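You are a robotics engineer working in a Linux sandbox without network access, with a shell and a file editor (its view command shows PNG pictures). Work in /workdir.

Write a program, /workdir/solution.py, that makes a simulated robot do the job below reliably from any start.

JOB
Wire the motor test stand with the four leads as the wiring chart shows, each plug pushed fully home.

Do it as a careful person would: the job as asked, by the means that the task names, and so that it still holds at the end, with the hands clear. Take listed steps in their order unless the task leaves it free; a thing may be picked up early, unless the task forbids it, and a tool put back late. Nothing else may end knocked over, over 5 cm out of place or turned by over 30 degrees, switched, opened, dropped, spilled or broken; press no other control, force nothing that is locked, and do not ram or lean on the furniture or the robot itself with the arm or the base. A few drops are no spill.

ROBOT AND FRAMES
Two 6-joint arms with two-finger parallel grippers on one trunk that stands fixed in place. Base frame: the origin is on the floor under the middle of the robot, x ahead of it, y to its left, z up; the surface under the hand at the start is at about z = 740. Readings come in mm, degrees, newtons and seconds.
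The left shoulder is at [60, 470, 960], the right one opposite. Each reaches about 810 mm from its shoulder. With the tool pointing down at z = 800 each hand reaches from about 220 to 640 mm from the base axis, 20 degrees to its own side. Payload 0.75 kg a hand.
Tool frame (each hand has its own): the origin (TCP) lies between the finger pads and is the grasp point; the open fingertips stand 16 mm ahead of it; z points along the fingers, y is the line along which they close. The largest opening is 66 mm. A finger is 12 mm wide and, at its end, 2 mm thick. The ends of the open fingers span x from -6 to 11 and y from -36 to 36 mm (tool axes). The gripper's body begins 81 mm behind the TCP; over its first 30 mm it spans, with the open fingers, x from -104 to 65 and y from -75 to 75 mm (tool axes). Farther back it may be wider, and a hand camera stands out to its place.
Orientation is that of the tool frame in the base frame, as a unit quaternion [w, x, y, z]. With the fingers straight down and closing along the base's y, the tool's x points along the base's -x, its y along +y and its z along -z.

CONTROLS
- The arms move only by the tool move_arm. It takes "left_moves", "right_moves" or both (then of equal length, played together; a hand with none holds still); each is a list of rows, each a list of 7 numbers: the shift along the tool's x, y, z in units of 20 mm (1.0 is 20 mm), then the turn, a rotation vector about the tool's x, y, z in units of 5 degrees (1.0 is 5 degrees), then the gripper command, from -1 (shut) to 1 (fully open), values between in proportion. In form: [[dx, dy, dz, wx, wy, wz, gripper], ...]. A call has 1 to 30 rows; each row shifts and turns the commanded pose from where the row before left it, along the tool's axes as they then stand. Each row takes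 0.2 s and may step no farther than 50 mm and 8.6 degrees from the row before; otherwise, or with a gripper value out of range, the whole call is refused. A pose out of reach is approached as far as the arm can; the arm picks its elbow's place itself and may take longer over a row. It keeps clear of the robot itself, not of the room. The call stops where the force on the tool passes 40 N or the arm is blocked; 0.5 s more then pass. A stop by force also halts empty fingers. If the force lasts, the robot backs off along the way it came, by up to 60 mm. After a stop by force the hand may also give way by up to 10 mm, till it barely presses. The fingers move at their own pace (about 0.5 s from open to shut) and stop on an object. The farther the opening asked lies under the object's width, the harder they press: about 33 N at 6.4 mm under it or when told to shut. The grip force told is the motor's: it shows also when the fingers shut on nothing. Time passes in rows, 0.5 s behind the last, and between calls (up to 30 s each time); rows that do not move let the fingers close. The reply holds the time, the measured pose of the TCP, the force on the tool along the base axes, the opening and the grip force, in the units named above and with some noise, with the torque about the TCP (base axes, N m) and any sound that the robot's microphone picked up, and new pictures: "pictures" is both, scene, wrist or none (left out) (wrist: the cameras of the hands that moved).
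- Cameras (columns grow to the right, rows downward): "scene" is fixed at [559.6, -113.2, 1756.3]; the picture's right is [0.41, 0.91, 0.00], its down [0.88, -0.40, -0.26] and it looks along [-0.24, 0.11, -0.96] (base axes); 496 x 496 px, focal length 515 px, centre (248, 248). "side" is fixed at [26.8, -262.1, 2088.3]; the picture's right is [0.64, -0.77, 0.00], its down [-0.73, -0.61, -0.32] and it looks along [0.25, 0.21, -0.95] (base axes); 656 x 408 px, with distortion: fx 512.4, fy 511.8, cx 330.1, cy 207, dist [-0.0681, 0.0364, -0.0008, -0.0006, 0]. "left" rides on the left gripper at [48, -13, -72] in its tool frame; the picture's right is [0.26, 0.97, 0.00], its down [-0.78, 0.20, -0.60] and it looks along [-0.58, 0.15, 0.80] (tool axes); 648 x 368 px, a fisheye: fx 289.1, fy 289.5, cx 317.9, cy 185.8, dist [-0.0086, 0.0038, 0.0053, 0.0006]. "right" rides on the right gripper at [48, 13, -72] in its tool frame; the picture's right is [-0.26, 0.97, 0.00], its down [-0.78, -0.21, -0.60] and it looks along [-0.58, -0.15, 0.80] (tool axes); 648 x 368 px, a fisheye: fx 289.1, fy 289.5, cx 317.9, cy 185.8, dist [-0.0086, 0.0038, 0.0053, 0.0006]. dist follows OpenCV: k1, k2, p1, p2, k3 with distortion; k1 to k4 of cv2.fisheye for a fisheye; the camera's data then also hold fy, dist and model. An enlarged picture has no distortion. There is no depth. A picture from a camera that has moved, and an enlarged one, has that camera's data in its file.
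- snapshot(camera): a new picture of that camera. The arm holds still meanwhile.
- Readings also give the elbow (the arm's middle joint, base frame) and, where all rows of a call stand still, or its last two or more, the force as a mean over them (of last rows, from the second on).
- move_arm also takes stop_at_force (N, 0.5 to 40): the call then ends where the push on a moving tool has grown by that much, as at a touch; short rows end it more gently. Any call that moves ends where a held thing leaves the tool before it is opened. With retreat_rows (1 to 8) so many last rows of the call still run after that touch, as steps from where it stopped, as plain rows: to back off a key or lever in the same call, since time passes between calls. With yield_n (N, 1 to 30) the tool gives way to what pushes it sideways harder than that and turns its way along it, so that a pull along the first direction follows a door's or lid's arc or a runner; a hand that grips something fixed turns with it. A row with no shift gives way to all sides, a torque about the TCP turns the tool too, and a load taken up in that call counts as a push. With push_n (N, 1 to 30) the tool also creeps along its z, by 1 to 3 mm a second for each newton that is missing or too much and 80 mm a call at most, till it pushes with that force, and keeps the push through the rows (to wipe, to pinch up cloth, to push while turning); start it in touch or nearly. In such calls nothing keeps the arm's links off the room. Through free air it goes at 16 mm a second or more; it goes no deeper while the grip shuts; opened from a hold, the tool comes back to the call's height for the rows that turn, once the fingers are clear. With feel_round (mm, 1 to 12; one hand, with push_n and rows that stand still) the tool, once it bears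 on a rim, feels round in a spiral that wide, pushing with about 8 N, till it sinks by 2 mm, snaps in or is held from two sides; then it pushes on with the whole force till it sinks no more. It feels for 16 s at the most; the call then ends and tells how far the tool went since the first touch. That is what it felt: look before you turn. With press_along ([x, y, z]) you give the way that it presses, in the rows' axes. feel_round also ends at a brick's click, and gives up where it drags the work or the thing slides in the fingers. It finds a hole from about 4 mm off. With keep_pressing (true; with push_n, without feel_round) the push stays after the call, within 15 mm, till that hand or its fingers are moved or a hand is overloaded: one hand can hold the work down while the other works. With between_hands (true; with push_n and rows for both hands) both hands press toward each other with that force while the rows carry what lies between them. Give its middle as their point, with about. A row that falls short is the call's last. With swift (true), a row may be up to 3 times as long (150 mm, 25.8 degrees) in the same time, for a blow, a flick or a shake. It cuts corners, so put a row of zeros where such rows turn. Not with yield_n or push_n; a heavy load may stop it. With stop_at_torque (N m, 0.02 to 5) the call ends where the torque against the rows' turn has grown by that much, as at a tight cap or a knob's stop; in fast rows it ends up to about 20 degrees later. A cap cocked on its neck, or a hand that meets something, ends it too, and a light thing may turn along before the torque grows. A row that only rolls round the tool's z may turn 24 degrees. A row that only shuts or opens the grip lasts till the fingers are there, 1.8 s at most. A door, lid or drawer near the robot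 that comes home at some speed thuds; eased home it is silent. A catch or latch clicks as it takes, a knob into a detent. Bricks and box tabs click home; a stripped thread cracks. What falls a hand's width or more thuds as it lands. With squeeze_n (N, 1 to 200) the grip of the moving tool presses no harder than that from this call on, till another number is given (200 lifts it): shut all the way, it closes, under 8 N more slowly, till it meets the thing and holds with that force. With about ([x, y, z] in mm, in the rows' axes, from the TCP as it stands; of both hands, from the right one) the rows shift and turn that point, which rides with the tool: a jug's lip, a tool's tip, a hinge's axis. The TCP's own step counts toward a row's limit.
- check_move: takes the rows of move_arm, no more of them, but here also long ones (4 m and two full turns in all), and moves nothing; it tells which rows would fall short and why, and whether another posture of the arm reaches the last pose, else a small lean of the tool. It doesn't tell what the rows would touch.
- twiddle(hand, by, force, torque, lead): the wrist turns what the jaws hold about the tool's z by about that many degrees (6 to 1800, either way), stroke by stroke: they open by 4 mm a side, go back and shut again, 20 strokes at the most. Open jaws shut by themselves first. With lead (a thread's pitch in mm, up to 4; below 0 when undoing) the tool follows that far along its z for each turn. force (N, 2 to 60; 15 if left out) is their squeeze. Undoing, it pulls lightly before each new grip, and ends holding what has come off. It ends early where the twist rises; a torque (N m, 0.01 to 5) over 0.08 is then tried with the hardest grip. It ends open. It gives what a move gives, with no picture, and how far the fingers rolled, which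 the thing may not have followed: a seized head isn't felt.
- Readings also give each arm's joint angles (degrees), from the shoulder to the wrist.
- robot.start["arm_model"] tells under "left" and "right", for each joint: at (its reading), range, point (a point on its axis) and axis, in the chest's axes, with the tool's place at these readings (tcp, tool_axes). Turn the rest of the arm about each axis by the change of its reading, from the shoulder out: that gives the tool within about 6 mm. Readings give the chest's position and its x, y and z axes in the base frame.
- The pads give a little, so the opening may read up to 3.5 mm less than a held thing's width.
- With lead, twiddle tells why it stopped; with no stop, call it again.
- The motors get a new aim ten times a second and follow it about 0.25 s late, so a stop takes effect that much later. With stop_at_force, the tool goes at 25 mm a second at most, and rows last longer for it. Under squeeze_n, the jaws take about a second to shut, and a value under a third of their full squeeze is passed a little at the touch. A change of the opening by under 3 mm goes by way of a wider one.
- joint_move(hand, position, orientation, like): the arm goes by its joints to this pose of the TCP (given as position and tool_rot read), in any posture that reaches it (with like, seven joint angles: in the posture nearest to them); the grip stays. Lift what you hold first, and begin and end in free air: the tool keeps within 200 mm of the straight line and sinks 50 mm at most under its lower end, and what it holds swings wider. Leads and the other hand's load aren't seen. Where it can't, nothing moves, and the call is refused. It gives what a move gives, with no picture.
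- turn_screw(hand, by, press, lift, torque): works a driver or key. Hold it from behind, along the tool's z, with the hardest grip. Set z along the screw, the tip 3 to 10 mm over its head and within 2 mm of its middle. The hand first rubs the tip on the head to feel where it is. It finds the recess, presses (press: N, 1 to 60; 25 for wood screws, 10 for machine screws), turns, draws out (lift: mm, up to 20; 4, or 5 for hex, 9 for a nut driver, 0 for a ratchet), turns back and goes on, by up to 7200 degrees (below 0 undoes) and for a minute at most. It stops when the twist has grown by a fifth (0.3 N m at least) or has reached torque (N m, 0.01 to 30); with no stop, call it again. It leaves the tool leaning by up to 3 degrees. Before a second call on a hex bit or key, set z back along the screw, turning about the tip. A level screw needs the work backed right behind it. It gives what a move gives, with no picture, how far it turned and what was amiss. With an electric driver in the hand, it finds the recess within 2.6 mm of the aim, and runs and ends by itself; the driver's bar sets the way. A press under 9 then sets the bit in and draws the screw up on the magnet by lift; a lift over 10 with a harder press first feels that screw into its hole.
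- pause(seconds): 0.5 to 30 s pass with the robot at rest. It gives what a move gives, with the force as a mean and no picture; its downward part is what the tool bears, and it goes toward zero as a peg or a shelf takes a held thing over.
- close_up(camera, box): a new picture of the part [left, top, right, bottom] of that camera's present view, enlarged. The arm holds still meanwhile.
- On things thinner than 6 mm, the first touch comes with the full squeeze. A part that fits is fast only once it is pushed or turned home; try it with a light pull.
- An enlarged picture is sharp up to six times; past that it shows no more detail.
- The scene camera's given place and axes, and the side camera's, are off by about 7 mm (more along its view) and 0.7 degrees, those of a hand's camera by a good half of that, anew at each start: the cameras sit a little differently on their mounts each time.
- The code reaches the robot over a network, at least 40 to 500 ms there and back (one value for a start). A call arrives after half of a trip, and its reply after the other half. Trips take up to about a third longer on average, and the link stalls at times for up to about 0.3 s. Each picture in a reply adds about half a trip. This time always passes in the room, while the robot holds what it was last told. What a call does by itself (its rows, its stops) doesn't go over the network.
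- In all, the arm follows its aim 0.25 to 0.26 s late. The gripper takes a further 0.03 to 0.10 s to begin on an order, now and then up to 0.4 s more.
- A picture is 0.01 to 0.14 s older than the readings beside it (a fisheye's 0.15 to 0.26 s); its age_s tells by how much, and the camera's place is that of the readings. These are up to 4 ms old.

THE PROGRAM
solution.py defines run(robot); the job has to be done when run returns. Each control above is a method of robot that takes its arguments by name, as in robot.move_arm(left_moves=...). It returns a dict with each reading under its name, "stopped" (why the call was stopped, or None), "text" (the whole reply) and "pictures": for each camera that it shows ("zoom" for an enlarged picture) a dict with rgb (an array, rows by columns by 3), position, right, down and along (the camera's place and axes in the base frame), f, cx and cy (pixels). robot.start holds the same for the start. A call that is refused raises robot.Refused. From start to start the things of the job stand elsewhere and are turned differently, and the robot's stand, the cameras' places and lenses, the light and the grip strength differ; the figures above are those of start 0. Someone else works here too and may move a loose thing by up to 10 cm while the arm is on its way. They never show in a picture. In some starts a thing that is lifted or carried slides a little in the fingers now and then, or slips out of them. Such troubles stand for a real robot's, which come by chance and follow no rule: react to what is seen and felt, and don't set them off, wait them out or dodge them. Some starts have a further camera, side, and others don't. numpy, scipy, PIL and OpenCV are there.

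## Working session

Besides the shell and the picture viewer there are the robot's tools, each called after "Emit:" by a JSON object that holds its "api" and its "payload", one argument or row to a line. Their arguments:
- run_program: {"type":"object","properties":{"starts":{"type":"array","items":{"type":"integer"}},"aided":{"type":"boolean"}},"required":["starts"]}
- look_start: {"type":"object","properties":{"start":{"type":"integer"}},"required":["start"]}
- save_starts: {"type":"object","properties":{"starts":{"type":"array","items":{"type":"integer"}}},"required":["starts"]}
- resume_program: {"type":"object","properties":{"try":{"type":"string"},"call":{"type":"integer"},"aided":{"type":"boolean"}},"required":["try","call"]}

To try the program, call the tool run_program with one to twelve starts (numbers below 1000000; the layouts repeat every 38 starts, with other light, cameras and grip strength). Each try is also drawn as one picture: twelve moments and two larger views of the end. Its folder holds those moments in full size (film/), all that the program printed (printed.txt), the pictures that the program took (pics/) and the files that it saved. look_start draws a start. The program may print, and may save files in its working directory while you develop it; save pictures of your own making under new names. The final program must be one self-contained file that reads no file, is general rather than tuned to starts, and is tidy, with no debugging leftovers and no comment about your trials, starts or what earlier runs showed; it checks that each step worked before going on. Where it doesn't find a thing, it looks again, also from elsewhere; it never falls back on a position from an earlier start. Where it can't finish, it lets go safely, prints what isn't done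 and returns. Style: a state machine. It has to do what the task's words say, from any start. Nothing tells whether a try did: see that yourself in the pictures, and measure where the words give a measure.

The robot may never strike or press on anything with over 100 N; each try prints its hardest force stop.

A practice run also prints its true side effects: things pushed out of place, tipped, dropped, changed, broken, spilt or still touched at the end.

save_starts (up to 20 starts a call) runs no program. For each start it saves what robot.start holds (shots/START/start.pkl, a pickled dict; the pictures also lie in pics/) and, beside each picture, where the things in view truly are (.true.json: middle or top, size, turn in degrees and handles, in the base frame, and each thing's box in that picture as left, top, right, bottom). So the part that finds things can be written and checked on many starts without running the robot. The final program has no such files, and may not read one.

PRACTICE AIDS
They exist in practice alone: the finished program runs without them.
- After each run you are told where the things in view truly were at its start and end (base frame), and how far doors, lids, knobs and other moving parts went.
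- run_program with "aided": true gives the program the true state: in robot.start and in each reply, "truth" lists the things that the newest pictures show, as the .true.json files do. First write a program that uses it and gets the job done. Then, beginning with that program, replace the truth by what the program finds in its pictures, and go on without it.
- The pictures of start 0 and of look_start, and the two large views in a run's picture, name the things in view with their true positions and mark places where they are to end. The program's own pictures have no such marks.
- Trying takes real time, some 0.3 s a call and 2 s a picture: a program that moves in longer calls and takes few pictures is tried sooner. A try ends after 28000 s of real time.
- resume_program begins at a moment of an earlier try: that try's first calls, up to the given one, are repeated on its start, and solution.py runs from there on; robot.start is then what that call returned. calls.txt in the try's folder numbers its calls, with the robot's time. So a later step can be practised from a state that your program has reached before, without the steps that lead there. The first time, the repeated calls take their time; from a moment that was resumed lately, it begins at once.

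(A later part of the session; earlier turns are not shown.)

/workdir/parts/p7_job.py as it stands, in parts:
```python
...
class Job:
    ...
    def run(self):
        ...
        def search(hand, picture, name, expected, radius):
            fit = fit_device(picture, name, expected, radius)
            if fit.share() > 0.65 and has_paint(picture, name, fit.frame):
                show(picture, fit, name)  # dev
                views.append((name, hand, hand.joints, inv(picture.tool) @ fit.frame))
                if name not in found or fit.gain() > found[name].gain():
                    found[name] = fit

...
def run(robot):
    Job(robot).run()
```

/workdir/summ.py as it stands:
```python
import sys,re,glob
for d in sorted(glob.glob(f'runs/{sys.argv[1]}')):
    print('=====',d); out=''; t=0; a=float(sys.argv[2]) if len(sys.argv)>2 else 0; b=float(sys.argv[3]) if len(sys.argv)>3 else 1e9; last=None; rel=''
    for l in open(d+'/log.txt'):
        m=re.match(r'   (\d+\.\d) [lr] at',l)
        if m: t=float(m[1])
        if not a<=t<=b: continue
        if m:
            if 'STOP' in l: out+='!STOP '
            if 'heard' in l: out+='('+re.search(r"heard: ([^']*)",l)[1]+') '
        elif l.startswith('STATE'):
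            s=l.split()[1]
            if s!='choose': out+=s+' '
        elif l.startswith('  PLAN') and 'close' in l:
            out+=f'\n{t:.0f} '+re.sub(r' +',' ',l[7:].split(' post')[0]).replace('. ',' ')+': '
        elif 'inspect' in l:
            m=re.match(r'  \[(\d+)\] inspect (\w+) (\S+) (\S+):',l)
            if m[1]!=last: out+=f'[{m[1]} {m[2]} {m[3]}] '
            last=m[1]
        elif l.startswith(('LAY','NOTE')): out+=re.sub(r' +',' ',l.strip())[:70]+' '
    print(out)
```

Emit:
{"api": "run_program", "payload": {
  "starts": [15,1,4,5,8,11,13,23,27,35,0,10]
}}

```text
start 15: the program ran to its end; ended at 807 s after 437 calls; force stops 0; side effects: none; picture: runs/024_start15/film.png
truly, at the start (base frame, mm): orange lead middle [445.0, -61.0, 745.0]; orange plug middle [450.0, 142.0, 750.0], turned -2.0 degrees; orange plug middle [437.0, -264.0, 750.0], turned 178.0 degrees; grey lead middle [363.0, 266.0, 744.0]; grey plug middle [360.0, 449.0, 748.0], turned 1.0 degrees; grey plug middle [364.0, 84.0, 748.0], turned -179.0 degrees; yellow lead middle [254.0, -122.0, 743.0]; yellow plug middle [197.0, 125.0, 748.0], turned 14.0 degrees; yellow plug middle [307.0, -369.0, 748.0], turned -167.0 degrees; green lead middle [211.0, 81.0, 743.0]; green plug middle [192.0, 393.0, 747.0], turned 3.0 degrees; green plug middle [226.0, -231.0, 747.0], turned -177.0 degrees; wiring chart middle [722.0, 24.0, 873.0], turned -89.0 degrees
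truly, at the end (base frame, mm): orange lead middle [362.0, -76.0, 763.0]; orange plug middle [469.0, 5.0, 776.0], turned -90.0 degrees; orange plug middle [469.0, -155.0, 776.0], turned -89.0 degrees; grey lead middle [370.0, 254.0, 762.0]; grey plug middle [468.0, 320.0, 776.0], turned -90.0 degrees; grey plug middle [468.0, 185.0, 776.0], turned -90.0 degrees; yellow lead middle [351.0, -75.0, 756.0]; yellow plug middle [469.0, 65.0, 776.0], turned -90.0 degrees; yellow plug middle [469.0, -215.0, 776.0], turned -90.0 degrees; green lead middle [337.0, -77.0, 755.0]; green plug middle [468.0, 125.0, 776.0], turned -90.0 degrees; green plug middle [468.0, -275.0, 776.0], turned -90.0 degrees
All eight plugs are home.

start 1: the program ran to its end; ended at 601 s after 442 calls; force stops 0; side effects: none; picture: runs/024_start1/film.png
truly, at the start (base frame, mm): orange lead middle [406.0, -189.0, 745.0]; orange plug middle [404.0, 14.0, 750.0], turned 0.0 degrees; orange plug middle [404.0, -392.0, 750.0], turned 180.0 degrees; grey lead middle [406.0, 85.0, 744.0]; grey plug middle [355.0, 261.0, 748.0], turned 15.0 degrees; grey plug middle [455.0, -90.0, 748.0], turned -164.0 degrees; yellow lead middle [265.0, -106.0, 743.0]; yellow plug middle [201.0, 139.0, 748.0], turned 14.0 degrees; yellow plug middle [327.0, -351.0, 748.0], turned -166.0 degrees; green lead middle [345.0, -160.0, 743.0]; green plug middle [427.0, 141.0, 747.0], turned -21.0 degrees; green plug middle [285.0, -466.0, 747.0], turned 170.0 degrees; wiring chart middle [731.0, 0.0, 873.0], turned -89.0 degrees
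truly, at the end (base frame, mm): orange lead middle [362.0, -125.0, 763.0]; orange plug middle [469.0, -45.0, 776.0], turned -90.0 degrees; orange plug middle [469.0, -205.0, 776.0], turned -90.0 degrees; grey lead middle [378.0, 189.0, 758.0]; grey plug middle [468.0, 270.0, 776.0], turned -90.0 degrees; grey plug middle [468.0, 135.0, 776.0], turned -90.0 degrees; yellow lead middle [351.0, -124.0, 757.0]; yellow plug middle [469.0, 15.0, 776.0], turned -90.0 degrees; yellow plug middle [469.0, -265.0, 776.0], turned -90.0 degrees; green lead middle [347.0, -127.0, 753.0]; green plug middle [468.0, 75.0, 776.0], turned -90.0 degrees; green plug middle [469.0, -325.0, 776.0], turned -90.0 degrees
All eight plugs are home.

start 4: the simulator could not run this start; take another

start 5: the program ran to its end; ended at 637 s after 480 calls; force stops 0; side effects: none; picture: runs/024_start5/film.png
truly, at the start (base frame, mm): orange lead middle [365.0, 55.0, 746.0]; orange plug middle [395.0, 255.0, 750.0], turned -6.0 degrees; orange plug middle [313.0, -141.0, 751.0], turned 162.0 degrees; grey lead middle [425.0, 141.0, 744.0]; grey plug middle [408.0, 323.0, 748.0], turned 5.0 degrees; grey plug middle [439.0, -41.0, 748.0], turned -175.0 degrees; yellow lead middle [340.0, -81.0, 743.0]; yellow plug middle [291.0, 167.0, 748.0], turned 11.0 degrees; yellow plug middle [387.0, -329.0, 748.0], turned -169.0 degrees; green lead middle [242.0, 56.0, 743.0]; green plug middle [292.0, 365.0, 747.0], turned -9.0 degrees; green plug middle [189.0, -252.0, 747.0], turned 171.0 degrees; wiring chart middle [732.0, 71.0, 873.0], turned -89.0 degrees
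truly, at the end (base frame, mm): orange lead middle [362.0, -25.0, 763.0]; orange plug middle [469.0, 55.0, 776.0], turned -90.0 degrees; orange plug middle [469.0, -105.0, 776.0], turned -90.0 degrees; grey lead middle [370.0, 304.0, 762.0]; grey plug middle [468.0, 370.0, 776.0], turned -90.0 degrees; grey plug middle [468.0, 235.0, 776.0], turned -90.0 degrees; yellow lead middle [351.0, -25.0, 756.0]; yellow plug middle [469.0, 115.0, 776.0], turned -90.0 degrees; yellow plug middle [469.0, -165.0, 776.0], turned -89.0 degrees; green lead middle [260.0, 30.0, 749.0]; green plug middle [469.0, 175.0, 776.0], turned -90.0 degrees; green plug middle [189.0, -254.0, 747.0], turned 169.0 degrees
Not done: the green plug is not home in the motor block.

start 8: the program ran to its end; ended at 922 s after 491 calls; force stops 0; side effects: none; picture: runs/024_start8/film.png
truly, at the start (base frame, mm): orange lead middle [371.0, -59.0, 745.0]; orange plug middle [392.0, 143.0, 750.0], turned -6.0 degrees; orange plug middle [348.0, -260.0, 750.0], turned 174.0 degrees; grey lead middle [295.0, 114.0, 744.0]; grey plug middle [274.0, 296.0, 748.0], turned 6.0 degrees; grey plug middle [314.0, -67.0, 748.0], turned -174.0 degrees; yellow lead middle [279.0, -63.0, 743.0]; yellow plug middle [267.0, 190.0, 748.0], turned 5.0 degrees; yellow plug middle [276.0, -316.0, 748.0], turned 179.0 degrees; green lead middle [228.0, 83.0, 743.0]; green plug middle [248.0, 395.0, 747.0], turned -4.0 degrees; green plug middle [204.0, -228.0, 747.0], turned 176.0 degrees
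truly, at the end (base frame, mm): orange lead middle [362.0, -25.0, 762.0]; orange plug middle [469.0, 55.0, 776.0], turned -90.0 degrees; orange plug middle [469.0, -105.0, 776.0], turned -90.0 degrees; grey lead middle [370.0, 303.0, 763.0]; grey plug middle [468.0, 370.0, 776.0], turned -90.0 degrees; grey plug middle [468.0, 235.0, 776.0], turned -90.0 degrees; yellow lead middle [351.0, -25.0, 756.0]; yellow plug middle [469.0, 115.0, 776.0], turned -90.0 degrees; yellow plug middle [469.0, -165.0, 776.0], turned -90.0 degrees; green lead middle [255.0, 46.0, 749.0]; green plug middle [468.0, 175.0, 776.0], turned -90.0 degrees; green plug middle [204.0, -232.0, 747.0], turned 176.0 degrees
Not done: the green plug is not home in the motor block.

start 11: the simulator could not run this start; take another

start 13: the program ran to its end; ended at 595 s after 465 calls; force stops 0; side effects: none; picture: runs/024_start13/film.png
truly, at the start (base frame, mm): orange lead middle [389.0, -14.0, 747.0]; orange plug middle [371.0, 189.0, 750.0], turned 4.0 degrees; orange plug middle [402.0, -216.0, 750.0], turned -176.0 degrees; grey lead middle [381.0, 310.0, 744.0]; grey plug middle [441.0, 482.0, 748.0], turned -20.0 degrees; grey plug middle [319.0, 138.0, 748.0], turned 161.0 degrees; yellow lead middle [377.0, -61.0, 743.0]; yellow plug middle [411.0, 189.0, 748.0], turned 0.0 degrees; yellow plug middle [331.0, -310.0, 748.0], turned 171.0 degrees; green lead middle [213.0, 16.0, 743.0]; green plug middle [201.0, 328.0, 747.0], turned 2.0 degrees; green plug middle [222.0, -297.0, 747.0], turned -178.0 degrees; wiring chart middle [727.0, 109.0, 873.0], turned -88.0 degrees
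truly, at the end (base frame, mm): orange lead middle [362.0, -25.0, 763.0]; orange plug middle [469.0, 55.0, 776.0], turned -90.0 degrees; orange plug middle [469.0, -105.0, 776.0], turned -89.0 degrees; grey lead middle [370.0, 305.0, 762.0]; grey plug middle [468.0, 370.0, 776.0], turned -90.0 degrees; grey plug middle [468.0, 235.0, 776.0], turned -90.0 degrees; yellow lead middle [351.0, -26.0, 756.0]; yellow plug middle [469.0, 115.0, 776.0], turned -90.0 degrees; yellow plug middle [469.0, -165.0, 776.0], turned -90.0 degrees; green lead middle [337.0, -27.0, 755.0]; green plug middle [468.0, 175.0, 776.0], turned -90.0 degrees; green plug middle [468.0, -225.0, 776.0], turned -90.0 degrees
All eight plugs are home.

start 23: the program did not end by itself; ended at 167 s after 142 calls; force stops 0; side effects: ts control lead a is still touched; picture: runs/024_start23/film.png
truly, at the start (base frame, mm): orange lead middle [321.0, -61.0, 745.0]; orange plug middle [322.0, 142.0, 750.0], turned 0.0 degrees; orange plug middle [322.0, -265.0, 750.0], turned -179.0 degrees; grey lead middle [353.0, 83.0, 744.0]; grey plug middle [367.0, 265.0, 748.0], turned -5.0 degrees; grey plug middle [339.0, -99.0, 748.0], turned 177.0 degrees; yellow lead middle [238.0, -105.0, 743.0]; yellow plug middle [280.0, 144.0, 748.0], turned -9.0 degrees; yellow plug middle [196.0, -355.0, 748.0], turned 173.0 degrees; green lead middle [220.0, 83.0, 744.0]; green plug middle [279.0, 386.0, 747.0], turned -5.0 degrees; green plug middle [237.0, -215.0, 750.0], turned -157.0 degrees
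truly, at the end (base frame, mm): orange lead middle [321.0, -61.0, 745.0]; orange plug middle [322.0, 142.0, 750.0], turned 0.0 degrees; orange plug middle [322.0, -265.0, 750.0], turned -179.0 degrees; grey lead middle [365.0, 252.0, 763.0]; grey plug middle [458.0, 320.0, 777.0], turned -90.0 degrees; grey plug middle [468.0, 185.0, 776.0], turned -90.0 degrees; yellow lead middle [238.0, -105.0, 743.0]; yellow plug middle [280.0, 144.0, 748.0], turned -9.0 degrees; yellow plug middle [196.0, -355.0, 748.0], turned 173.0 degrees; green lead middle [220.0, 83.0, 744.0]; green plug middle [279.0, 386.0, 747.0], turned -5.0 degrees; green plug middle [237.0, -216.0, 750.0], turned -157.0 degrees; wiring chart middle [735.0, 13.0, 873.0], turned -91.0 degrees

start 27: the program ran to its end; ended at 748 s after 475 calls; force stops 0; side effects: none; picture: runs/024_start27/film.png
truly, at the start (base frame, mm): orange lead middle [436.0, -122.0, 745.0]; orange plug middle [393.0, 76.0, 750.0], turned 11.0 degrees; orange plug middle [477.0, -321.0, 750.0], turned -168.0 degrees; grey lead middle [388.0, 148.0, 744.0]; grey plug middle [432.0, 325.0, 748.0], turned -13.0 degrees; grey plug middle [351.0, -30.0, 748.0], turned 172.0 degrees; yellow lead middle [255.0, -53.0, 743.0]; yellow plug middle [250.0, 197.0, 748.0], turned 1.0 degrees; yellow plug middle [235.0, -303.0, 748.0], turned 178.0 degrees; green lead middle [260.0, 84.0, 744.0]; green plug middle [299.0, 392.0, 747.0], turned -4.0 degrees; green plug middle [206.0, -221.0, 747.0], turned 175.0 degrees; wiring chart middle [723.0, 101.0, 873.0], turned -87.0 degrees
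truly, at the end (base frame, mm): orange lead middle [362.0, -25.0, 761.0]; orange plug middle [469.0, 55.0, 776.0], turned -90.0 degrees; orange plug middle [469.0, -105.0, 776.0], turned -89.0 degrees; grey lead middle [370.0, 304.0, 763.0]; grey plug middle [468.0, 370.0, 776.0], turned -90.0 degrees; grey plug middle [468.0, 235.0, 776.0], turned -90.0 degrees; yellow lead middle [352.0, -33.0, 760.0]; yellow plug middle [469.0, 115.0, 776.0], turned -90.0 degrees; yellow plug middle [469.0, -165.0, 776.0], turned -90.0 degrees; green lead middle [339.0, -13.0, 755.0]; green plug middle [468.0, 175.0, 776.0], turned -90.0 degrees; green plug middle [469.0, -225.0, 776.0], turned -90.0 degrees
All eight plugs are home.

start 35: the program ran to its end; ended at 611 s after 476 calls; force stops 0; side effects: none; picture: runs/024_start35/film.png
truly, at the start (base frame, mm): orange lead middle [417.0, -175.0, 745.0]; orange plug middle [424.0, 28.0, 750.0], turned -3.0 degrees; orange plug middle [406.0, -378.0, 750.0], turned 177.0 degrees; grey lead middle [315.0, 138.0, 744.0]; grey plug middle [284.0, 318.0, 748.0], turned 7.0 degrees; grey plug middle [351.0, -41.0, 748.0], turned -167.0 degrees; yellow lead middle [340.0, 42.0, 743.0]; yellow plug middle [370.0, 293.0, 748.0], turned -7.0 degrees; yellow plug middle [310.0, -210.0, 748.0], turned 173.0 degrees; green lead middle [240.0, 84.0, 743.0]; green plug middle [268.0, 395.0, 747.0], turned -10.0 degrees; green plug middle [211.0, -227.0, 747.0], turned 174.0 degrees
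truly, at the end (base frame, mm): orange lead middle [362.0, -75.0, 762.0]; orange plug middle [469.0, 5.0, 776.0], turned -90.0 degrees; orange plug middle [469.0, -155.0, 776.0], turned -90.0 degrees; grey lead middle [371.0, 250.0, 764.0]; grey plug middle [468.0, 320.0, 776.0], turned -90.0 degrees; grey plug middle [468.0, 185.0, 776.0], turned -90.0 degrees; yellow lead middle [351.0, -75.0, 756.0]; yellow plug middle [469.0, 65.0, 776.0], turned -90.0 degrees; yellow plug middle [469.0, -215.0, 776.0], turned -90.0 degrees; green lead middle [337.0, -72.0, 755.0]; green plug middle [468.0, 125.0, 776.0], turned -90.0 degrees; green plug middle [469.0, -275.0, 776.0], turned -90.0 degrees
All eight plugs are home.

start 0: the simulator could not run this start; take another

start 10: the simulator could not run this start; take another
```

```bash
cd /workdir; ls runs | tail -14; cat runs/024_start23/printed.txt; tail -8 runs/024_start23/log.txt | cut -c1-200; tail -3 runs/024_start23/calls.txt; free -m; df -h /workdir | tail -1; du -sh runs
```

```text
022_start33
023_start15
024_start0
024_start1
024_start10
024_start11
024_start13
024_start15
024_start23
024_start27
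024_start35
024_start4
024_start5
024_start8
  [58] both: share 0.98 n 250 cost 0.0 [488.4 326.3 774.7] hd 0.3 [-0.2 -0.1]
REL [-2.95 -1.59 -0.64] [-0.16 -0.05 -0.22] held [-18.22   0.37  16.63] [-0.24  0.56  0.58]
PRESS 0
   165.7 l at [453.1 325.9 783.5] 4 err [ 0.1 -0.  -0.3] F [-6.7  1.8  1.1] w 19.5 g 33.0  
  [59] both: share 0.80 n 246 cost 0.0 [476.  326.4 774.1] hd 0.4 [-0.4 -0.1]
  [59] both: share 0.97 n 234 cost 0.0 [488.1 326.3 774.7] hd -0.0 [-0.2 -0. ]
REL [-1.62  0.21 -0.5 ] [-0.14 -0.01  0.4 ] held [-18.17   0.33  16.6 ] [-0.28  0.6   0.54]
PRESS 0
140 165.7 s move_arm
141 165.8 s close_up
142 167.4 s move_arm
               total        used        free      shared  buff/cache   available
Mem:            3984         346        3683          13         156        3637
Swap:              0           0           0
/dev/vda        252G  9.0G   73G  11% /
7.3G	runs
```

```bash
cd /workdir; cat > summ2.py <<'E'
"""only the plugs whose handling was not the plain sequence"""
import sys,re,subprocess
out=subprocess.run(['python','summ.py',*sys.argv[1:]],capture_output=True,text=True).stdout
for l in out.split('\n'):
    l=re.sub(r'\[\d+ \w+ -?0\.[0-3]\d\] ','',l)
    if re.search(r': grasp lift carry align push (\(snap\) )?release (NOTE.*)?(approach (survey approach )?|check finish report )$',l) or l.startswith('prepare find_devices survey approach'): continue
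    l=re.sub(r'LAY at \[ ?(\d+)\S* +(-?\d+)\S* \S+ ?\] (-?\d+)\S*',r'LAY(\1,\2,\3)',l).replace('grasp lift carry align push','GLCAP').replace(' yaw 0','').replace(' roll 0','')
    l=re.sub(r'(survey ){3,}','survey* ',l)
    if l: print(l[:330])
E
python summ2.py '024_*'
```

```text
===== runs/024_start0
193 orange [422 77 752.] -> servo t0f0 left direct st -17 op 35 dep 7.2 tilt 15 hind 0.0 cost 1.2: grasp 
===== runs/024_start1
120 grey [433 -6 744.] -> servo t0f0 left direct st -26 op 35 dep 0.3 tilt 20 hind 1.4 cost 2.9: GLCAP withdraw align push (snap) release approach 
250 orange [374 75 750.] -> servo t0f0 right direct st -17 op 35 dep 6.8 tilt 20 hind 0.0 cost 0.0: GLCAP (snap) release survey approach 
323 yellow [205 131 744.] -> servo t0f0 left SHIFT st -42 op 17 dep 1.6 roll 34 tilt 0 hind 0.0 cost 16.8: grasp lift lay_down LAY(290,154,76) approach 
===== runs/024_start10
83 grey [ 343 -145 746.] -> servo t0f0 left direct st -17 op 35 dep 3.7 tilt 34 hind 0.0 cost 0.8: GLCAP (snap) release approach survey 
===== runs/024_start11
76 grey [346 256 744.] -> jog b t0f0 left direct st -17 op 35 dep 4.8 tilt 20 hind 0.0 cost 0.0: GLCAP (snap) release approach survey 
===== runs/024_start13
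118 grey [429 494 747.] -> jog b t0f0 left direct st -17 op 35 dep 4.8 tilt 20 hind 0.0 cost 0.0: GLCAP withdraw align push (snap) release approach 
347 yellow [419 188 746.] -> servo t0f0 left direct st -17 op 30 dep 4.7 tilt 15 hind 0.0 cost 0.3: GLCAP (snap) release survey approach 
422 green [ 228 -286 746.] -> motor t0f0 right direct st -17 op 31 dep 0.0 roll -14 tilt 10 hind 0.0 cost 7.4: GLCAP (snap) release survey approach 
495 green [205 282 743.] -> servo t0f0 left SHIFT st -42 op 17 dep 1.7 roll 26 tilt 0 hind 0.0 cost 17.8: grasp lift lay_down LAY(290,295,67) approach 
===== runs/024_start15
458 yellow [206 119 747.] -> servo t0f0 left direct st -26 op 24 dep -0.5 roll 21 tilt 20 hind 6.7 cost 18.3: grasp lift carry !STOP lay_down let_go approach 
570 green [ 232 -226 744.] -> motor t0f0 right direct st -17 op 31 dep 0.0 roll -14 tilt 10 hind 0.0 cost 6.0: GLCAP (snap) release survey approach 
671 green [212 227 746.] -> servo t0f0 left SHIFT st -42 op 17 dep 1.7 roll 26 tilt 0 hind 0.0 cost 16.2: grasp lift lay_down LAY(290,242,67) approach 
===== runs/024_start23
76 grey [ 352 -110 727.] -> servo t0f0 left direct st -17 op 29 dep 4.2 tilt 27 hind 0.0 cost 0.9: grasp let_go approach 
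146 grey [386 359 740.] -> jog b t0f0 left direct st -17 op 35 dep 4.8 tilt 20 hind 0.0 cost 0.0: GLCAP 
===== runs/024_start27
435 yellow [253 190 747.] -> servo t0f0 left direct st -17 op 30 dep 2.3 roll 7 tilt 20 hind 0.0 cost 1.1: grasp lift lay_down let_go approach 
464 yellow [278 190 746.] -> servo t1f1 left direct st -22 op 30 dep -0.2 tilt 20 hind 0.4 cost 1.8: GLCAP (snap) release survey approach 
615 green [ 215 -216 744.] -> motor t0f0 right direct st -26 op 31 dep 0.0 roll -14 tilt 10 hind 0.2 cost 6.3: grasp let_go approach 
621 green [ 215 -217 744.] -> motor t1f1 right direct st -26 op 31 dep 0.0 roll -14 tilt 10 hind 0.0 cost 6.9: grasp let_go approach 
627 green [ 215 -216 745.] -> motor t2f2 right direct st -26 op 31 dep 0.0 roll -14 tilt 10 hind 0.0 cost 8.3: grasp let_go approach 
632 green [ 215 -216 745.] -> motor t3f3 right SHIFT st -17 op 37 dep 0.8 roll -10 tilt -20 yaw 180 hind 0.0 cost 10.8: grasp lift lay_down LAY(290,-228,-103) approach 
===== runs/024_start35
366 yellow [356 205 747.] -> servo t0f0 left SHIFT st -42 op 23 dep 7.0 tilt 0 hind 3.4 cost 12.9: grasp let_go approach 
438 green [265 393 744.] -> servo t0f0 left direct st -17 op 37 dep 3.3 tilt 20 hind 0.0 cost 0.0: GLCAP (snap) release survey approach 
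509 green [ 215 -223 744.] -> motor t0f0 right SHIFT st -42 op 17 dep 1.7 roll -26 tilt 0 hind 0.8 cost 13.8: grasp lift lay_down LAY(290,-240,-100) approach 
===== runs/024_start4
===== runs/024_start5
459 green [297 357 744.] -> servo t0f0 left direct st -17 op 37 dep 3.3 tilt 20 hind 0.0 cost 0.0: GLCAP (snap) release survey* check finish report 
===== runs/024_start8
529 yellow [266 206 746.] -> servo t0f0 left direct st -17 op 30 dep 4.3 tilt 20 hind 0.0 cost 0.0: GLCAP (snap) release survey approach 
640 green [247 387 746.] -> servo t0f0 left direct st -17 op 37 dep 1.3 roll 7 tilt 15 hind 0.0 cost 4.1: GLCAP (snap) release survey approach survey approach survey approach survey approach survey approach check finish report 
```

```bash
cd /workdir; ls; ls parts; wc -l parts/*; cat final.sh mk.sh e6.py
```

```text
base.py
caldev.py
calfin.py
calplug.py
cover.py
dv.py
e1.py
e2.py
e3.py
e4.py
e5.py
e6.py
e7.py
final.sh
geo.py
kin.py
lad.py
mk.sh
mont.py
moves020.pkl
ov.py
parts
parts_old1
parts_old2
parts_old3
pics
pics020.pkl
pushes.py
runs
seg.py
seqs.pkl
shots
solution.py
start0
summ.py
summ2.py
t.py
t1.py
t10.py
t11.py
t2.py
t3.py
t4.py
t5.py
t6.py
t7.py
t8.py
t9.py
v
dev.py
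p1_geometry.py
p2_models.py
p3_fit.py
p4_find.py
p5_arm.py
p6_plan.py
p7_job.py
   33 parts/dev.py
  118 parts/p1_geometry.py
  116 parts/p2_models.py
  218 parts/p3_fit.py
  120 parts/p4_find.py
  241 parts/p5_arm.py
  214 parts/p6_plan.py
  429 parts/p7_job.py
 1489 total
#!/bin/bash
# final.sh [out] : the self-contained build
cd /workdir; python - "${1:-solution.py}" <<'P'
import sys,glob
parts=[open(f).read().strip('\n') for f in sorted(glob.glob('parts/p[0-9]*.py'))]
s='\n\n\n'.join(parts)+'\n'
s=''.join(l for l in s.splitlines(True) if not l.rstrip().endswith('# dev'))
open(sys.argv[1],'w').write(s)
P
#!/bin/bash
# mk.sh exp.py : development build
cd /workdir; python - "$@" <<'P'
import sys,glob
parts=[open(f).read() for f in sorted(glob.glob('parts/p[0-9]*.py'))]
s='\n\n'.join(parts)+'\n\n'+open('parts/dev.py').read()
for f in sys.argv[1:]: s+='\n\n'+open(f).read()
s+='\n_run=run\ndef run(robot):\n    try: _run(robot)\n    except Cap: print("capped")\n    finally: save()\n'
open('solution.py','w').write(s)
P
CAP[0]=1300
```

```bash
cd /workdir; cat parts/p7_job.py
```

```text
# ---------------------------------------------------------------------------- the job

PUSHES = (0, 0, 3, 6, 9, 11, 13, 13, 15, 17)
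"""The forces with which a plug is pressed, one after the other, till it is home."""
CARRY_LEVEL = SOCKET_LEVEL + 34
MOST_TRIES, MOST_SURVEYS, MOST_MISSES, MOST_CHECKS, MOST_REFUSALS = 10, 5, 3, 4, 4


def standing(x, y, yaw):
    return pose([x, y, SOCKET_LEVEL], yaw * Z)


def calibrate(hands, devices, views):
    """Finds the joints' offsets and the devices' poses that agree best with all views of the devices."""
    def misfit(values):
        offsets, places = dict(zip(hands, values[:12].reshape(2, 6))), dict(zip(devices, values[12:].reshape(-1, 3)))
        errors = [inv(standing(*places[name])) @ hand.chain.forward(joints + offsets[hand])[0] @ seen for name, hand, joints, seen in views]
        return np.r_[np.ravel([np.r_[error[:3, 3] / 2, turn_of(error) / 0.6] for error in errors]), values[:12] / np.tile([0.7] * 3 + [3] * 3, 2)]

    start = np.r_[np.zeros(12), np.ravel([(*frame[:2, 3], heading(frame)) for frame in devices.values()])]
    values = least_squares(misfit, start, loss="soft_l1", f_scale=2).x
    log("calibrated", values, "rms", np.sqrt((misfit(values) ** 2).mean()), len(views))  # dev
    for hand, offsets in zip(hands, values[:12].reshape(2, 6)):
        hand.correct(offsets)
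    return {name: standing(*each) for name, each in zip(devices, values[12:].reshape(-1, 3))}


class Job:
    """The state machine. Each state is a method that returns the next one; the last returns None.

    prepare > find_devices > survey > choose > approach > choose > grasp > lift > carry > align > push >
    release > choose ... > check > finish > report. The states withdraw, lay_down and let_go lead back
    from a step that didn't work.
    """

    def __init__(self, robot):
        self.robot, self.hands = robot, [Hand(robot, side) for side in ("left", "right")]
        self.stand = None
        self.plugs, self.leads, self.plans = [], [], {}  # the loose plugs, the leads' courses, the best grips
        self.fresh = False  # whether nothing was moved since the last survey
        self.hand = self.grip = None  # the working hand and how it takes its plug
        self.expected = self.held = None  # that plug's pose on the table, and in the hand
        self.device = None  # its device's pose, as the working hand sees it
        self.searches = self.surveys = self.misses = self.checks = self.refusals = 0

    def run(self):
        state = self.prepare
        while state:
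            log("STATE", state.__name__)  # dev
            try:
                state = state()
            except self.robot.Refused as refusal:
                print(f"A call was refused: {refusal}")
                state = self.after_refusal()

    # ------------------------------------------------------------------------ helpers

    def after_refusal(self):
        self.refusals += 1
        if self.refusals > MOST_REFUSALS + 2:
            return self.report
        if self.held is not None:
            return self.withdraw if self.in_socket() else self.lay_down
        return self.finish if self.refusals > MOST_REFUSALS else self.choose if self.stand else self.prepare

    def park(self, hand):
        hand.set_opening(FULL_OPENING)
        hand.swing(view_pose([275, 370 * hand.sign, TABLE], 400, 0, -13))

    def use(self, hand):
        """Makes this the working hand, and takes the other out of the way."""
        if self.hand not in (None, hand):
            self.park(self.hand)
        self.hand = hand

    def view(self, hand, centre, distance, yaw, tilt, radius):
        self.use(hand)
        hand.set_opening(FULL_OPENING)
        hand.swing(view_pose(centre, distance, yaw, tilt))
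        return hand.look(centre, radius)

    def rise(self):
        """Takes the open hand back along its fingers and then up, to where it can swing freely."""
        hand, self.held = self.hand, None
        back = hand.chain.drawn_in(moved(hand.tool, 30 * unit(Z - hand.tool[:3, 2])))
        hand.move(back, hand.chain.drawn_in(moved(back, max(0, TABLE + 150 - back[2, 3]) * Z)))

    def holding(self):
        return self.hand.opening > (2.0 if self.grip.station == BOOT_STATION else self.grip.plug.size[0] - 6)

    def note_plug(self, plug):
        """Puts a plug on the list of loose ones, in place of an older sight of it."""
        self.plugs = [each for each in self.plugs if each.colour != plug.colour or norm((each.middle - plug.middle)[:2]) > 30] + [plug]

    def socket_for(self, plug):
        """The socket that this plug sticks in, else the free one on its side of the lead, or None."""
        twins = [each for each in self.plugs if each.colour == plug.colour and each is not plug]
        free = [socket for socket in self.stand.pair(plug.colour) if not socket.home and socket not in map(self.stand.holder, twins)]
        holder = self.stand.holder(plug)
        if holder or not free:
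            return holder if holder in free else None
        on_left = plug.middle[1] > twins[0].middle[1] if twins else heading(plug.frame) > 0
        return free[-1 if on_left else 0]

    def postponement(self, grip):
        """Free plugs go first, and leads that won't come to lie over other plugs; a begun lead is finished."""
        right, left = self.stand.pair(grip.plug.colour)
        span = left.frame[1, 3] - right.frame[1, 3]
        buried = sum(-40 < plug.middle[1] - right.frame[1, 3] < span + 40 and plug.middle[0] > self.stand.front - 100 - span / 4
                     for plug in self.plugs if plug.colour != grip.plug.colour)
        order = -2 if right.home or left.home else 2 * buried + span / 150
        return order + np.clip(grip.hindrance - 1.5, 0, 3.5) + 0.8 * len(grip.socket.failed) + 0.2 * grip.direct - 1.0 * grip.plug.close

    def see_socket(self, radius=0):
        """Measures the held plug and its device. False if they aren't both seen well."""
        socket, hand, shape = self.grip.socket, self.hand, PLUGS[self.grip.plug.colour]
        picture = hand.look(place(hand.tool @ self.held, (5 + radius) * X), 50 + radius)
        plug = fit_held(picture, socket.colour, self.held)
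        device = fit_device(picture, socket.device, self.device, radius, shape.screens(plug.frame, 1.5))
        if device.share() < 0.6:
            device = fit_device(picture, socket.device, self.device, 20, shape.screens(plug.frame, 1.5))
        show(picture, [plug, device], "both")  # dev
        if plug.share() < 0.4 or device.share() < 0.5:
            return False
        self.held, self.device = inv(picture.tool) @ plug.frame, device.frame
        log("REL", self.tip(), turn_of(inv(self.device) @ plug.frame), "held", self.held[:3, 3], turn_of(inv(self.grip.held()) @ self.held))  # dev
        return True

    def tip(self):
        """The held plug's tip in the socket's axes."""
        return place(inv(self.device @ self.grip.socket.on_device) @ self.hand.tool @ self.held, PLUGS[self.grip.plug.colour].tip_length * X)

    def in_socket(self):
        return self.tip()[0] > -1 and norm(self.tip()[1:]) < 10

    def tool_for(self, tip):
        """The hand's pose that has the plug in line with the socket, with its tip here."""
        return self.device @ self.grip.socket.on_device @ pose(tip - PLUGS[self.grip.plug.colour].tip_length * X) @ inv(self.held)

    def fits_socket(self):
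        """Whether the hand can push the plug home, as it now holds it."""
        tool = self.tool_for((PLUGS[self.grip.plug.colour].tip_length + 1) * X)
        return self.hand.chain.posture(tool) is not None and self.stand.clearance(tool, self.hand.opening) > 1 and tool[2, 2] < -0.66

    def press(self, lead, force, advance):
        """Presses the plug along the socket's axis. Once the tip is in, the socket guides it sideways."""
        tip, length = self.tip(), PLUGS[self.grip.plug.colour].tip_length
        target = self.tool_for(np.r_[min(tip[0] + advance, length + 0.5), tip[1:] * (tip[0] > 2)])
        log("PRESS", force)  # dev
        return self.hand.press(target, lead, force * self.device[:3, 0], place(self.hand.tool @ self.held, length * X))

    def inspect(self, socket):
        """Looks at a socket and notes whether its plug is home; one that is only partly in is to be taken again."""
        colour, centre, partly_in = socket.colour, place(socket.frame, -5 * X), None
        for distance, yaw in ((190, 0), (230, 20), (230, -20)):
            hand = max(self.hands, key=lambda each: each.chain.spare_reach(view_pose(centre, distance, yaw, 10)) + 60 * (each is self.hand))
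            picture = self.view(hand, centre, distance, yaw, 10, 60)
            device = fit_device(picture, socket.device, self.stand.devices[socket.device], 15, PLUGS[colour].screens(socket.frame, 3)[:1])
            starts = [device.frame @ socket.on_device @ pose(depth * X) for depth in (1, -3, -7)]
            plug = max((Plug(colour, fit_plug(picture, colour, start, (8, 0.5, 0.2, 1, 1, 1)), picture, True) for start in starts), key=Plug.quality)
            short = PLUGS[colour].home_depth - (inv(device.frame) @ plug.fit.frame)[0, 3]
            show(picture, [plug.fit, device], f"inspect {colour} {short:.2f} {plug.likeness:.2f}")  # dev
            seen = device.share() > 0.6 and plug.likeness > 0.4 and plug.fit.share() > 0.4
            socket.home, partly_in = seen and short < 0.5, plug if seen else partly_in
            if socket.home:
                return
        self.fresh = False
        if partly_in:
            partly_in.close = False
            self.note_plug(partly_in)

    # ------------------------------------------------------------------------ states

    def prepare(self):
        """Both hands go aside, take the table's colour and find their cameras' true places."""
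        for hand in self.hands:
            self.park(hand)
        for hand in self.hands:
            hand.white = np.median(hand.look([320, 330 * hand.sign, TABLE], 80).rgb.reshape(-1, 3), axis=0)
            for yaw in (30, -30, 0):
                if hand.find_fingers():
                    break
                self.view(hand, [320, 330 * hand.sign, TABLE], 300, yaw, -13, 80)
        return self.find_devices

    def find_devices(self):
        """Searches the far side of the table, then views each device from several sides."""
        row, found, views = 505 + (0, 60, -60)[self.searches % 3], {}, []
        self.searches += 1

        def search(hand, picture, name, expected, radius):
            fit = fit_device(picture, name, expected, radius)
            if fit.share() > 0.65 and has_paint(picture, name, fit.frame):
                show(picture, fit, name)  # dev
                views.append((name, hand, hand.joints, inv(picture.tool) @ fit.frame))
                if name not in found or fit.gain() > found[name].gain():
                    found[name] = fit

        def best(name):
            return standing(*found[name].frame[:2, 3], heading(found[name].frame))

        for hand, y in itertools.product(self.hands, (370, 120)):
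            picture = self.view(hand, [row - 25, y * hand.sign, TABLE + 20], 390, 0, 12, 165)
            for name, aside in itertools.product(DEVICES, (-80, 0, 80)):
                search(hand, picture, name, standing(row, y * hand.sign + aside, 0), 55)
        views.clear()
        for hand, name, (yaw, tilt, distance) in itertools.product(self.hands[::-1], list(found), ((0, 20, 280), (35, 32, 330), (-35, 32, 330))):
            centre = place(best(name), (15, 0, 20))
            if centre[1] * hand.sign > -200 and hand.chain.posture(view_pose(centre, distance, yaw, tilt)) is not None:
                search(hand, self.view(hand, centre, distance, yaw, tilt, DEVICES[name].width / 2 + 45), name, best(name), 65)
        views = [(name, hand, joints, seen) for name, hand, joints, seen in views
                 if norm((hand.chain.forward(joints)[0] @ seen - best(name))[:2, 3]) < 45]
        if len({name for name, *_ in views}) < len(DEVICES):
            return self.find_devices if self.searches < 3 else self.finish
        self.stand = Stand(calibrate(self.hands, {name: best(name) for name in found}, views))
        return self.survey

    def survey(self):
        """Looks over the whole table for the loose plugs; after a fruitless look, from other places."""
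        aside, yaw = ((0, 0), (50, 25), (-50, -25))[self.surveys % 3]
        far, screens, seen, leads = self.stand.front - 55, self.stand.screens(), [], []
        for hand in sorted(self.hands, key=lambda each: each is not self.hand):
            for x, y, tilt in ((far, 120, 8), (275, 120, -13), (far, 370, 8), (275, 370, -13)):
                picture = self.view(hand, [x, y * hand.sign + aside, TABLE], 400, yaw, tilt, 160)
                grid = corners(np.arange(x - 130, min(x + 130, self.stand.front), 3), y * hand.sign + aside + np.arange(-150, 150, 3), [TABLE + 4])
                grid = grid[picture.shows(grid) & ~picture.hidden(grid, screens)]
                leads += [(colour, grid[picture.values(picture.masks[colour], grid) > 0.6, :2]) for colour in PLUGS]
                here = [plug_at(picture, colour, point) for colour in PLUGS if not all(socket.home for socket in self.stand.pair(colour))
                        for point in thick_spots(picture, colour, screens) if 160 < point[0] < self.stand.front + 60 and abs(point[1]) < 600]
                show(picture, [plug.fit for plug in here], "survey")  # dev
                seen += [plug for plug in here if plug.likeness > (0.45 if self.surveys else 0.6)]
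        self.plugs, self.leads, self.fresh = [], leads, True
        for plug in sorted(seen, key=Plug.quality, reverse=True):
            alike = [each for each in self.plugs if each.colour == plug.colour]
            room = sum(not socket.home for socket in self.stand.pair(plug.colour))
            if len(alike) < room and all(norm((each.middle - plug.middle)[:2]) > 30 for each in alike):
                self.plugs.append(plug)
        self.surveys += 1
        log("PLUGS", *[f"\n     {p.colour} {p.middle} {heading(p.frame):.0f} {p.likeness:.2f}" for p in self.plugs])  # dev
        return self.choose

    def choose(self):
        """Picks the plug to take next, and how."""
        if all(socket.home or socket.tries >= MOST_TRIES for socket in self.stand.sockets):
            return self.check
        wanted = [(plug, self.socket_for(plug)) for plug in self.plugs]
        wanted = [(plug, socket) for plug, socket in wanted if socket and socket.tries < MOST_TRIES]
        self.plans = {key: self.plans[key] if key in self.plans else best_grip(self.stand, self.hands, *key) for key in wanted}
        grip = min(filter(None, self.plans.values()), key=self.postponement, default=None)
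        log_plans(self, grip)  # dev
        if grip is None:
            return self.survey if self.surveys < MOST_SURVEYS else self.check
        if not (grip.direct or grip.plug.close or self.fresh):
            return self.survey
        self.grip, self.expected = grip, grip.plug.fit.frame
        self.plugs.remove(grip.plug)
        return self.grasp if grip.plug.close else self.approach

    def approach(self):
        """Looks at the chosen plug from close above it."""
        hand, middle = self.grip.hand, place(self.expected, MIDDLE)
        yaw = hand.chain.bearing(middle)
        tilt = next((tilt for tilt in (-10, 0, 10, 20) if hand.chain.spare_reach(view_pose(middle, 270, yaw, tilt)) > 10), 30)
        seen = plug_near(self.view(hand, middle, 270, yaw, tilt, 80), self.grip.plug.colour, self.expected, 75, self.stand.screens())
        if seen is None:
            return self.survey if self.surveys < MOST_SURVEYS else self.choose
        self.note_plug(seen)
        return self.choose

    def grasp(self):
        """Brings the fingers round the plug, looking on the way, and shuts them."""
        grip, hand, plug = self.grip, self.grip.hand, self.grip.plug
        self.use(hand)
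        grip.socket.tries += 1
        self.fresh, self.misses, self.surveys = False, 0, 0
        for each in self.plugs:
            each.close = False
        hand.set_opening(next((wide for wide in (52, 42) if self.stand.clearance(grip.tool(plug.frame, 45), wide) > 8), grip.opening))
        if not (hand.swing(grip.tool(plug.frame, 125)) and hand.move(grip.tool(plug.frame, 45))):
            return self.let_go
        seen = plug_near(hand.look(plug.middle, 45), plug.colour, plug.fit.frame, 20, self.stand.screens())
        if seen is None or norm(seen.middle - plug.middle) > 15 or seen.frame[:3, 0] @ plug.frame[:3, 0] < 0.95:
            return self.let_go
        frame = seen.frame
        if not (hand.open_to(grip.opening) and hand.move(grip.tool(frame, 14)) and hand.ease(grip.tool(frame))):
            return self.let_go
        if grip.station != BOOT_STATION:
            closer = plug_near(hand.look(seen.middle, 40), plug.colour, seen.fit.frame, 0, [])
            frame = closer.frame if closer and norm(closer.middle - seen.middle) < 6 else frame
        if norm(hand.tool[:3, 3] - grip.tool(frame)[:3, 3]) > 1.3:
            hand.ease(grip.tool(frame))
        log("GRASP error", (inv(frame) @ hand.tool)[:3, 3] - grip.tool(np.eye(4))[:3, 3])  # dev
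        hand.open_to(0)
        if not self.holding() or hand.opening > (13 if grip.station == BOOT_STATION else plug.size[0] + (1.5 if grip.direct else 6)):
            return self.let_go
        self.held = pose((inv(hand.tool) @ grip.tool(frame))[:3, 3] * (1, 0, 1)) @ grip.held()
        self.device = self.stand.devices[grip.socket.device]
        return self.push if self.stand.holder(plug) else self.lift

    def lift(self):
        """Lifts the plug, first drawing it out from under a lead that lies on it, and sees how it sits in the fingers."""
        hand, grip, frame = self.hand, self.grip, self.grip.plug.frame
        up, drawn = (grip.tool(frame, 1) - grip.tool(frame))[:3, 3], moved(hand.tool, 2 * Z - 35 * frame[:3, 0])
        start = drawn if grip.covered and self.stand.clearance(drawn, hand.opening) > 3 else hand.tool
        ways = [moved(start, 62 * up - back * frame[:3, 0]) for back in (10, 0)]
        lifted = max(ways, key=lambda tool: min(10, self.stand.clearance(tool, hand.opening)))
        if not (hand.move(start, hand.chain.drawn_in(lifted)) and self.holding() and grip.direct):
            return self.lay_down
        picture = hand.look(place(hand.tool @ self.held, MIDDLE), 40)
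        fit = fit_held(picture, grip.plug.colour, self.held)
        show(picture, fit, "held")  # dev
        if fit.share() < 0.4:
            return self.lay_down
        self.held = inv(picture.tool) @ fit.frame
        log("HELD", turn_of(inv(grip.held()) @ self.held), (inv(grip.held()) @ self.held)[:3, 3])  # dev
        return self.carry if self.fits_socket() else self.lay_down

    def carry(self):
        """Takes the plug along the front of the devices, above the plugs in them, to its socket."""
        hand = self.hand
        clear = moved(hand.tool, min(0, self.stand.front - 65 - hand.tool[0, 3]) * X)
        ready = hand.chain.drawn_in(self.tool_for(np.array([-42, 0, CARRY_LEVEL - SOCKET_LEVEL])))
        return self.align if hand.move(clear, ready) and self.holding() else self.lay_down

    def align(self):
        """Lines the plug up before its socket. The last stretch goes along the axis, so that all joints lead that way."""
        hand = self.hand
        if not (self.see_socket(15) and self.fits_socket() and all(hand.move(self.tool_for(-gap * X)) for gap in (24, 10))):
            return self.lay_down
        return self.push if self.holding() and self.see_socket() and hand.ease(self.tool_for(-3 * X)) else self.withdraw

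    def push(self):
        """Presses the plug in, a little harder each time, till it has snapped in and goes no farther."""
        shape, stops = PLUGS[self.grip.plug.colour], 0
        if not self.see_socket():
            return self.withdraw
        lead, home = self.hand.lead_toward(self.device[:3, 0]), shape.tip_length + shape.home_depth
        for force in PUSHES:
            before = self.tip()[0]
            stops += not self.press(lead, force, 1)
            if not self.holding():
                return self.let_go
            self.see_socket()
            depth = self.tip()[0]
            if (force > 10 and depth > home - 0.8 and depth < before + 0.3) or (force > 5 and depth < 0.8) or stops > 1:
                break
        self.press(lead, 0, 0)
        return self.release if depth > home - 2.5 else self.withdraw

    def withdraw(self):
        """Draws a plug that didn't go in straight back, to line it up anew."""
        self.misses += 1
        if self.holding():
            self.hand.move(moved(self.hand.tool, -(self.tip()[0] + 30) * self.device[:3, 0]))
        if not self.holding() or self.in_socket():
            return self.let_go
        return self.align if self.misses < MOST_MISSES else self.lay_down

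    def release(self):
        """Lets go of a plug in its socket, and makes sure that it is home."""
        self.hand.open_to(self.grip.plug.size[0] + 14)
        self.rise()
        self.inspect(self.grip.socket)
        return self.choose

    def lay_down(self):
        """Puts the held plug on the table, where it is easier to take or else where it came from."""
        hand, grip, socket = self.hand, self.grip, self.grip.socket
        if not self.holding():
            return self.let_go
        socket.places.append(grip.plug.frame[:3, 3])
        leads = KDTree(np.concatenate([points for colour, points in self.leads if colour != socket.colour] + [np.zeros((1, 2))]))
        frame = resting_place(self.stand, self.hands, grip, self.held, leads)
        frame = grip.plug.frame if frame is None else frame
        log("LAY at", frame[:3, 3], heading(frame))  # dev
        tool, opening = frame @ inv(self.held), grip.plug.size[0] + 14
        tool = moved(tool, max(1, TABLE + 2 - place(tool, hand_points(opening))[:, 2].min()) * Z)
        high = moved(hand.tool, max(0, CARRY_LEVEL - (hand.tool @ self.held)[2, 3]) * Z + min(0, self.stand.front - 65 - hand.tool[0, 3]) * X)
        above = hand.chain.drawn_in(moved(tool, (CARRY_LEVEL - frame[2, 3]) * Z))
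        if not (hand.move(high, above, moved(tool, 12 * Z)) and self.holding()):
            if self.holding():
                hand.move(moved(hand.tool, min(0, tool[2, 3] + 12 - hand.tool[2, 3]) * Z))
            return self.let_go
        hand.ease(tool)
        hand.open_to(opening)
        self.expected = pose(frame[:3, 3], heading(frame) * Z)
        self.rise()
        socket.failed = socket.failed + [grip] if grip.direct else []
        return self.approach

    def let_go(self):
        """After a grip that failed or a plug that slipped out: opens, rises and looks for the plug again."""
        hand, grip = self.hand, self.grip
        if self.held is not None:
            last = hand.tool @ self.held
            self.expected = last if self.in_socket() else pose([*last[:2, 3], TABLE + grip.plug.size[1] / 2], heading(last) * Z)
        hand.open_to(max(grip.opening, hand.opening))
        self.rise()
        grip.socket.failed.append(grip)
        return self.approach

    def check(self):
        """Looks at all sockets once more, as later work may have pulled a plug out."""
        self.checks, self.surveys = self.checks + 1, 0
        done = [socket for socket in self.stand.sockets if socket.home]
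        for socket in sorted(done, key=lambda each: -each.frame[1, 3] * self.hand.sign):
            self.inspect(socket)
        return self.finish if all(socket.home for socket in done) or self.checks >= MOST_CHECKS else self.choose

    def finish(self):
        """Takes the working hand clear of the stand."""
        if self.hand:
            self.park(self.hand)
        return self.report

    def report(self):
        if self.stand is None:
            print("Not done: the devices were not all found, so no lead is plugged in.")
        elif all(socket.home for socket in self.stand.sockets):
            print("All eight plugs are home.")
        else:
            for socket in self.stand.sockets:
                if not socket.home:
                    print(f"Not done: the {socket.colour} plug is not home in the {socket.device}.")
        return None


def run(robot):
    Job(robot).run()
```

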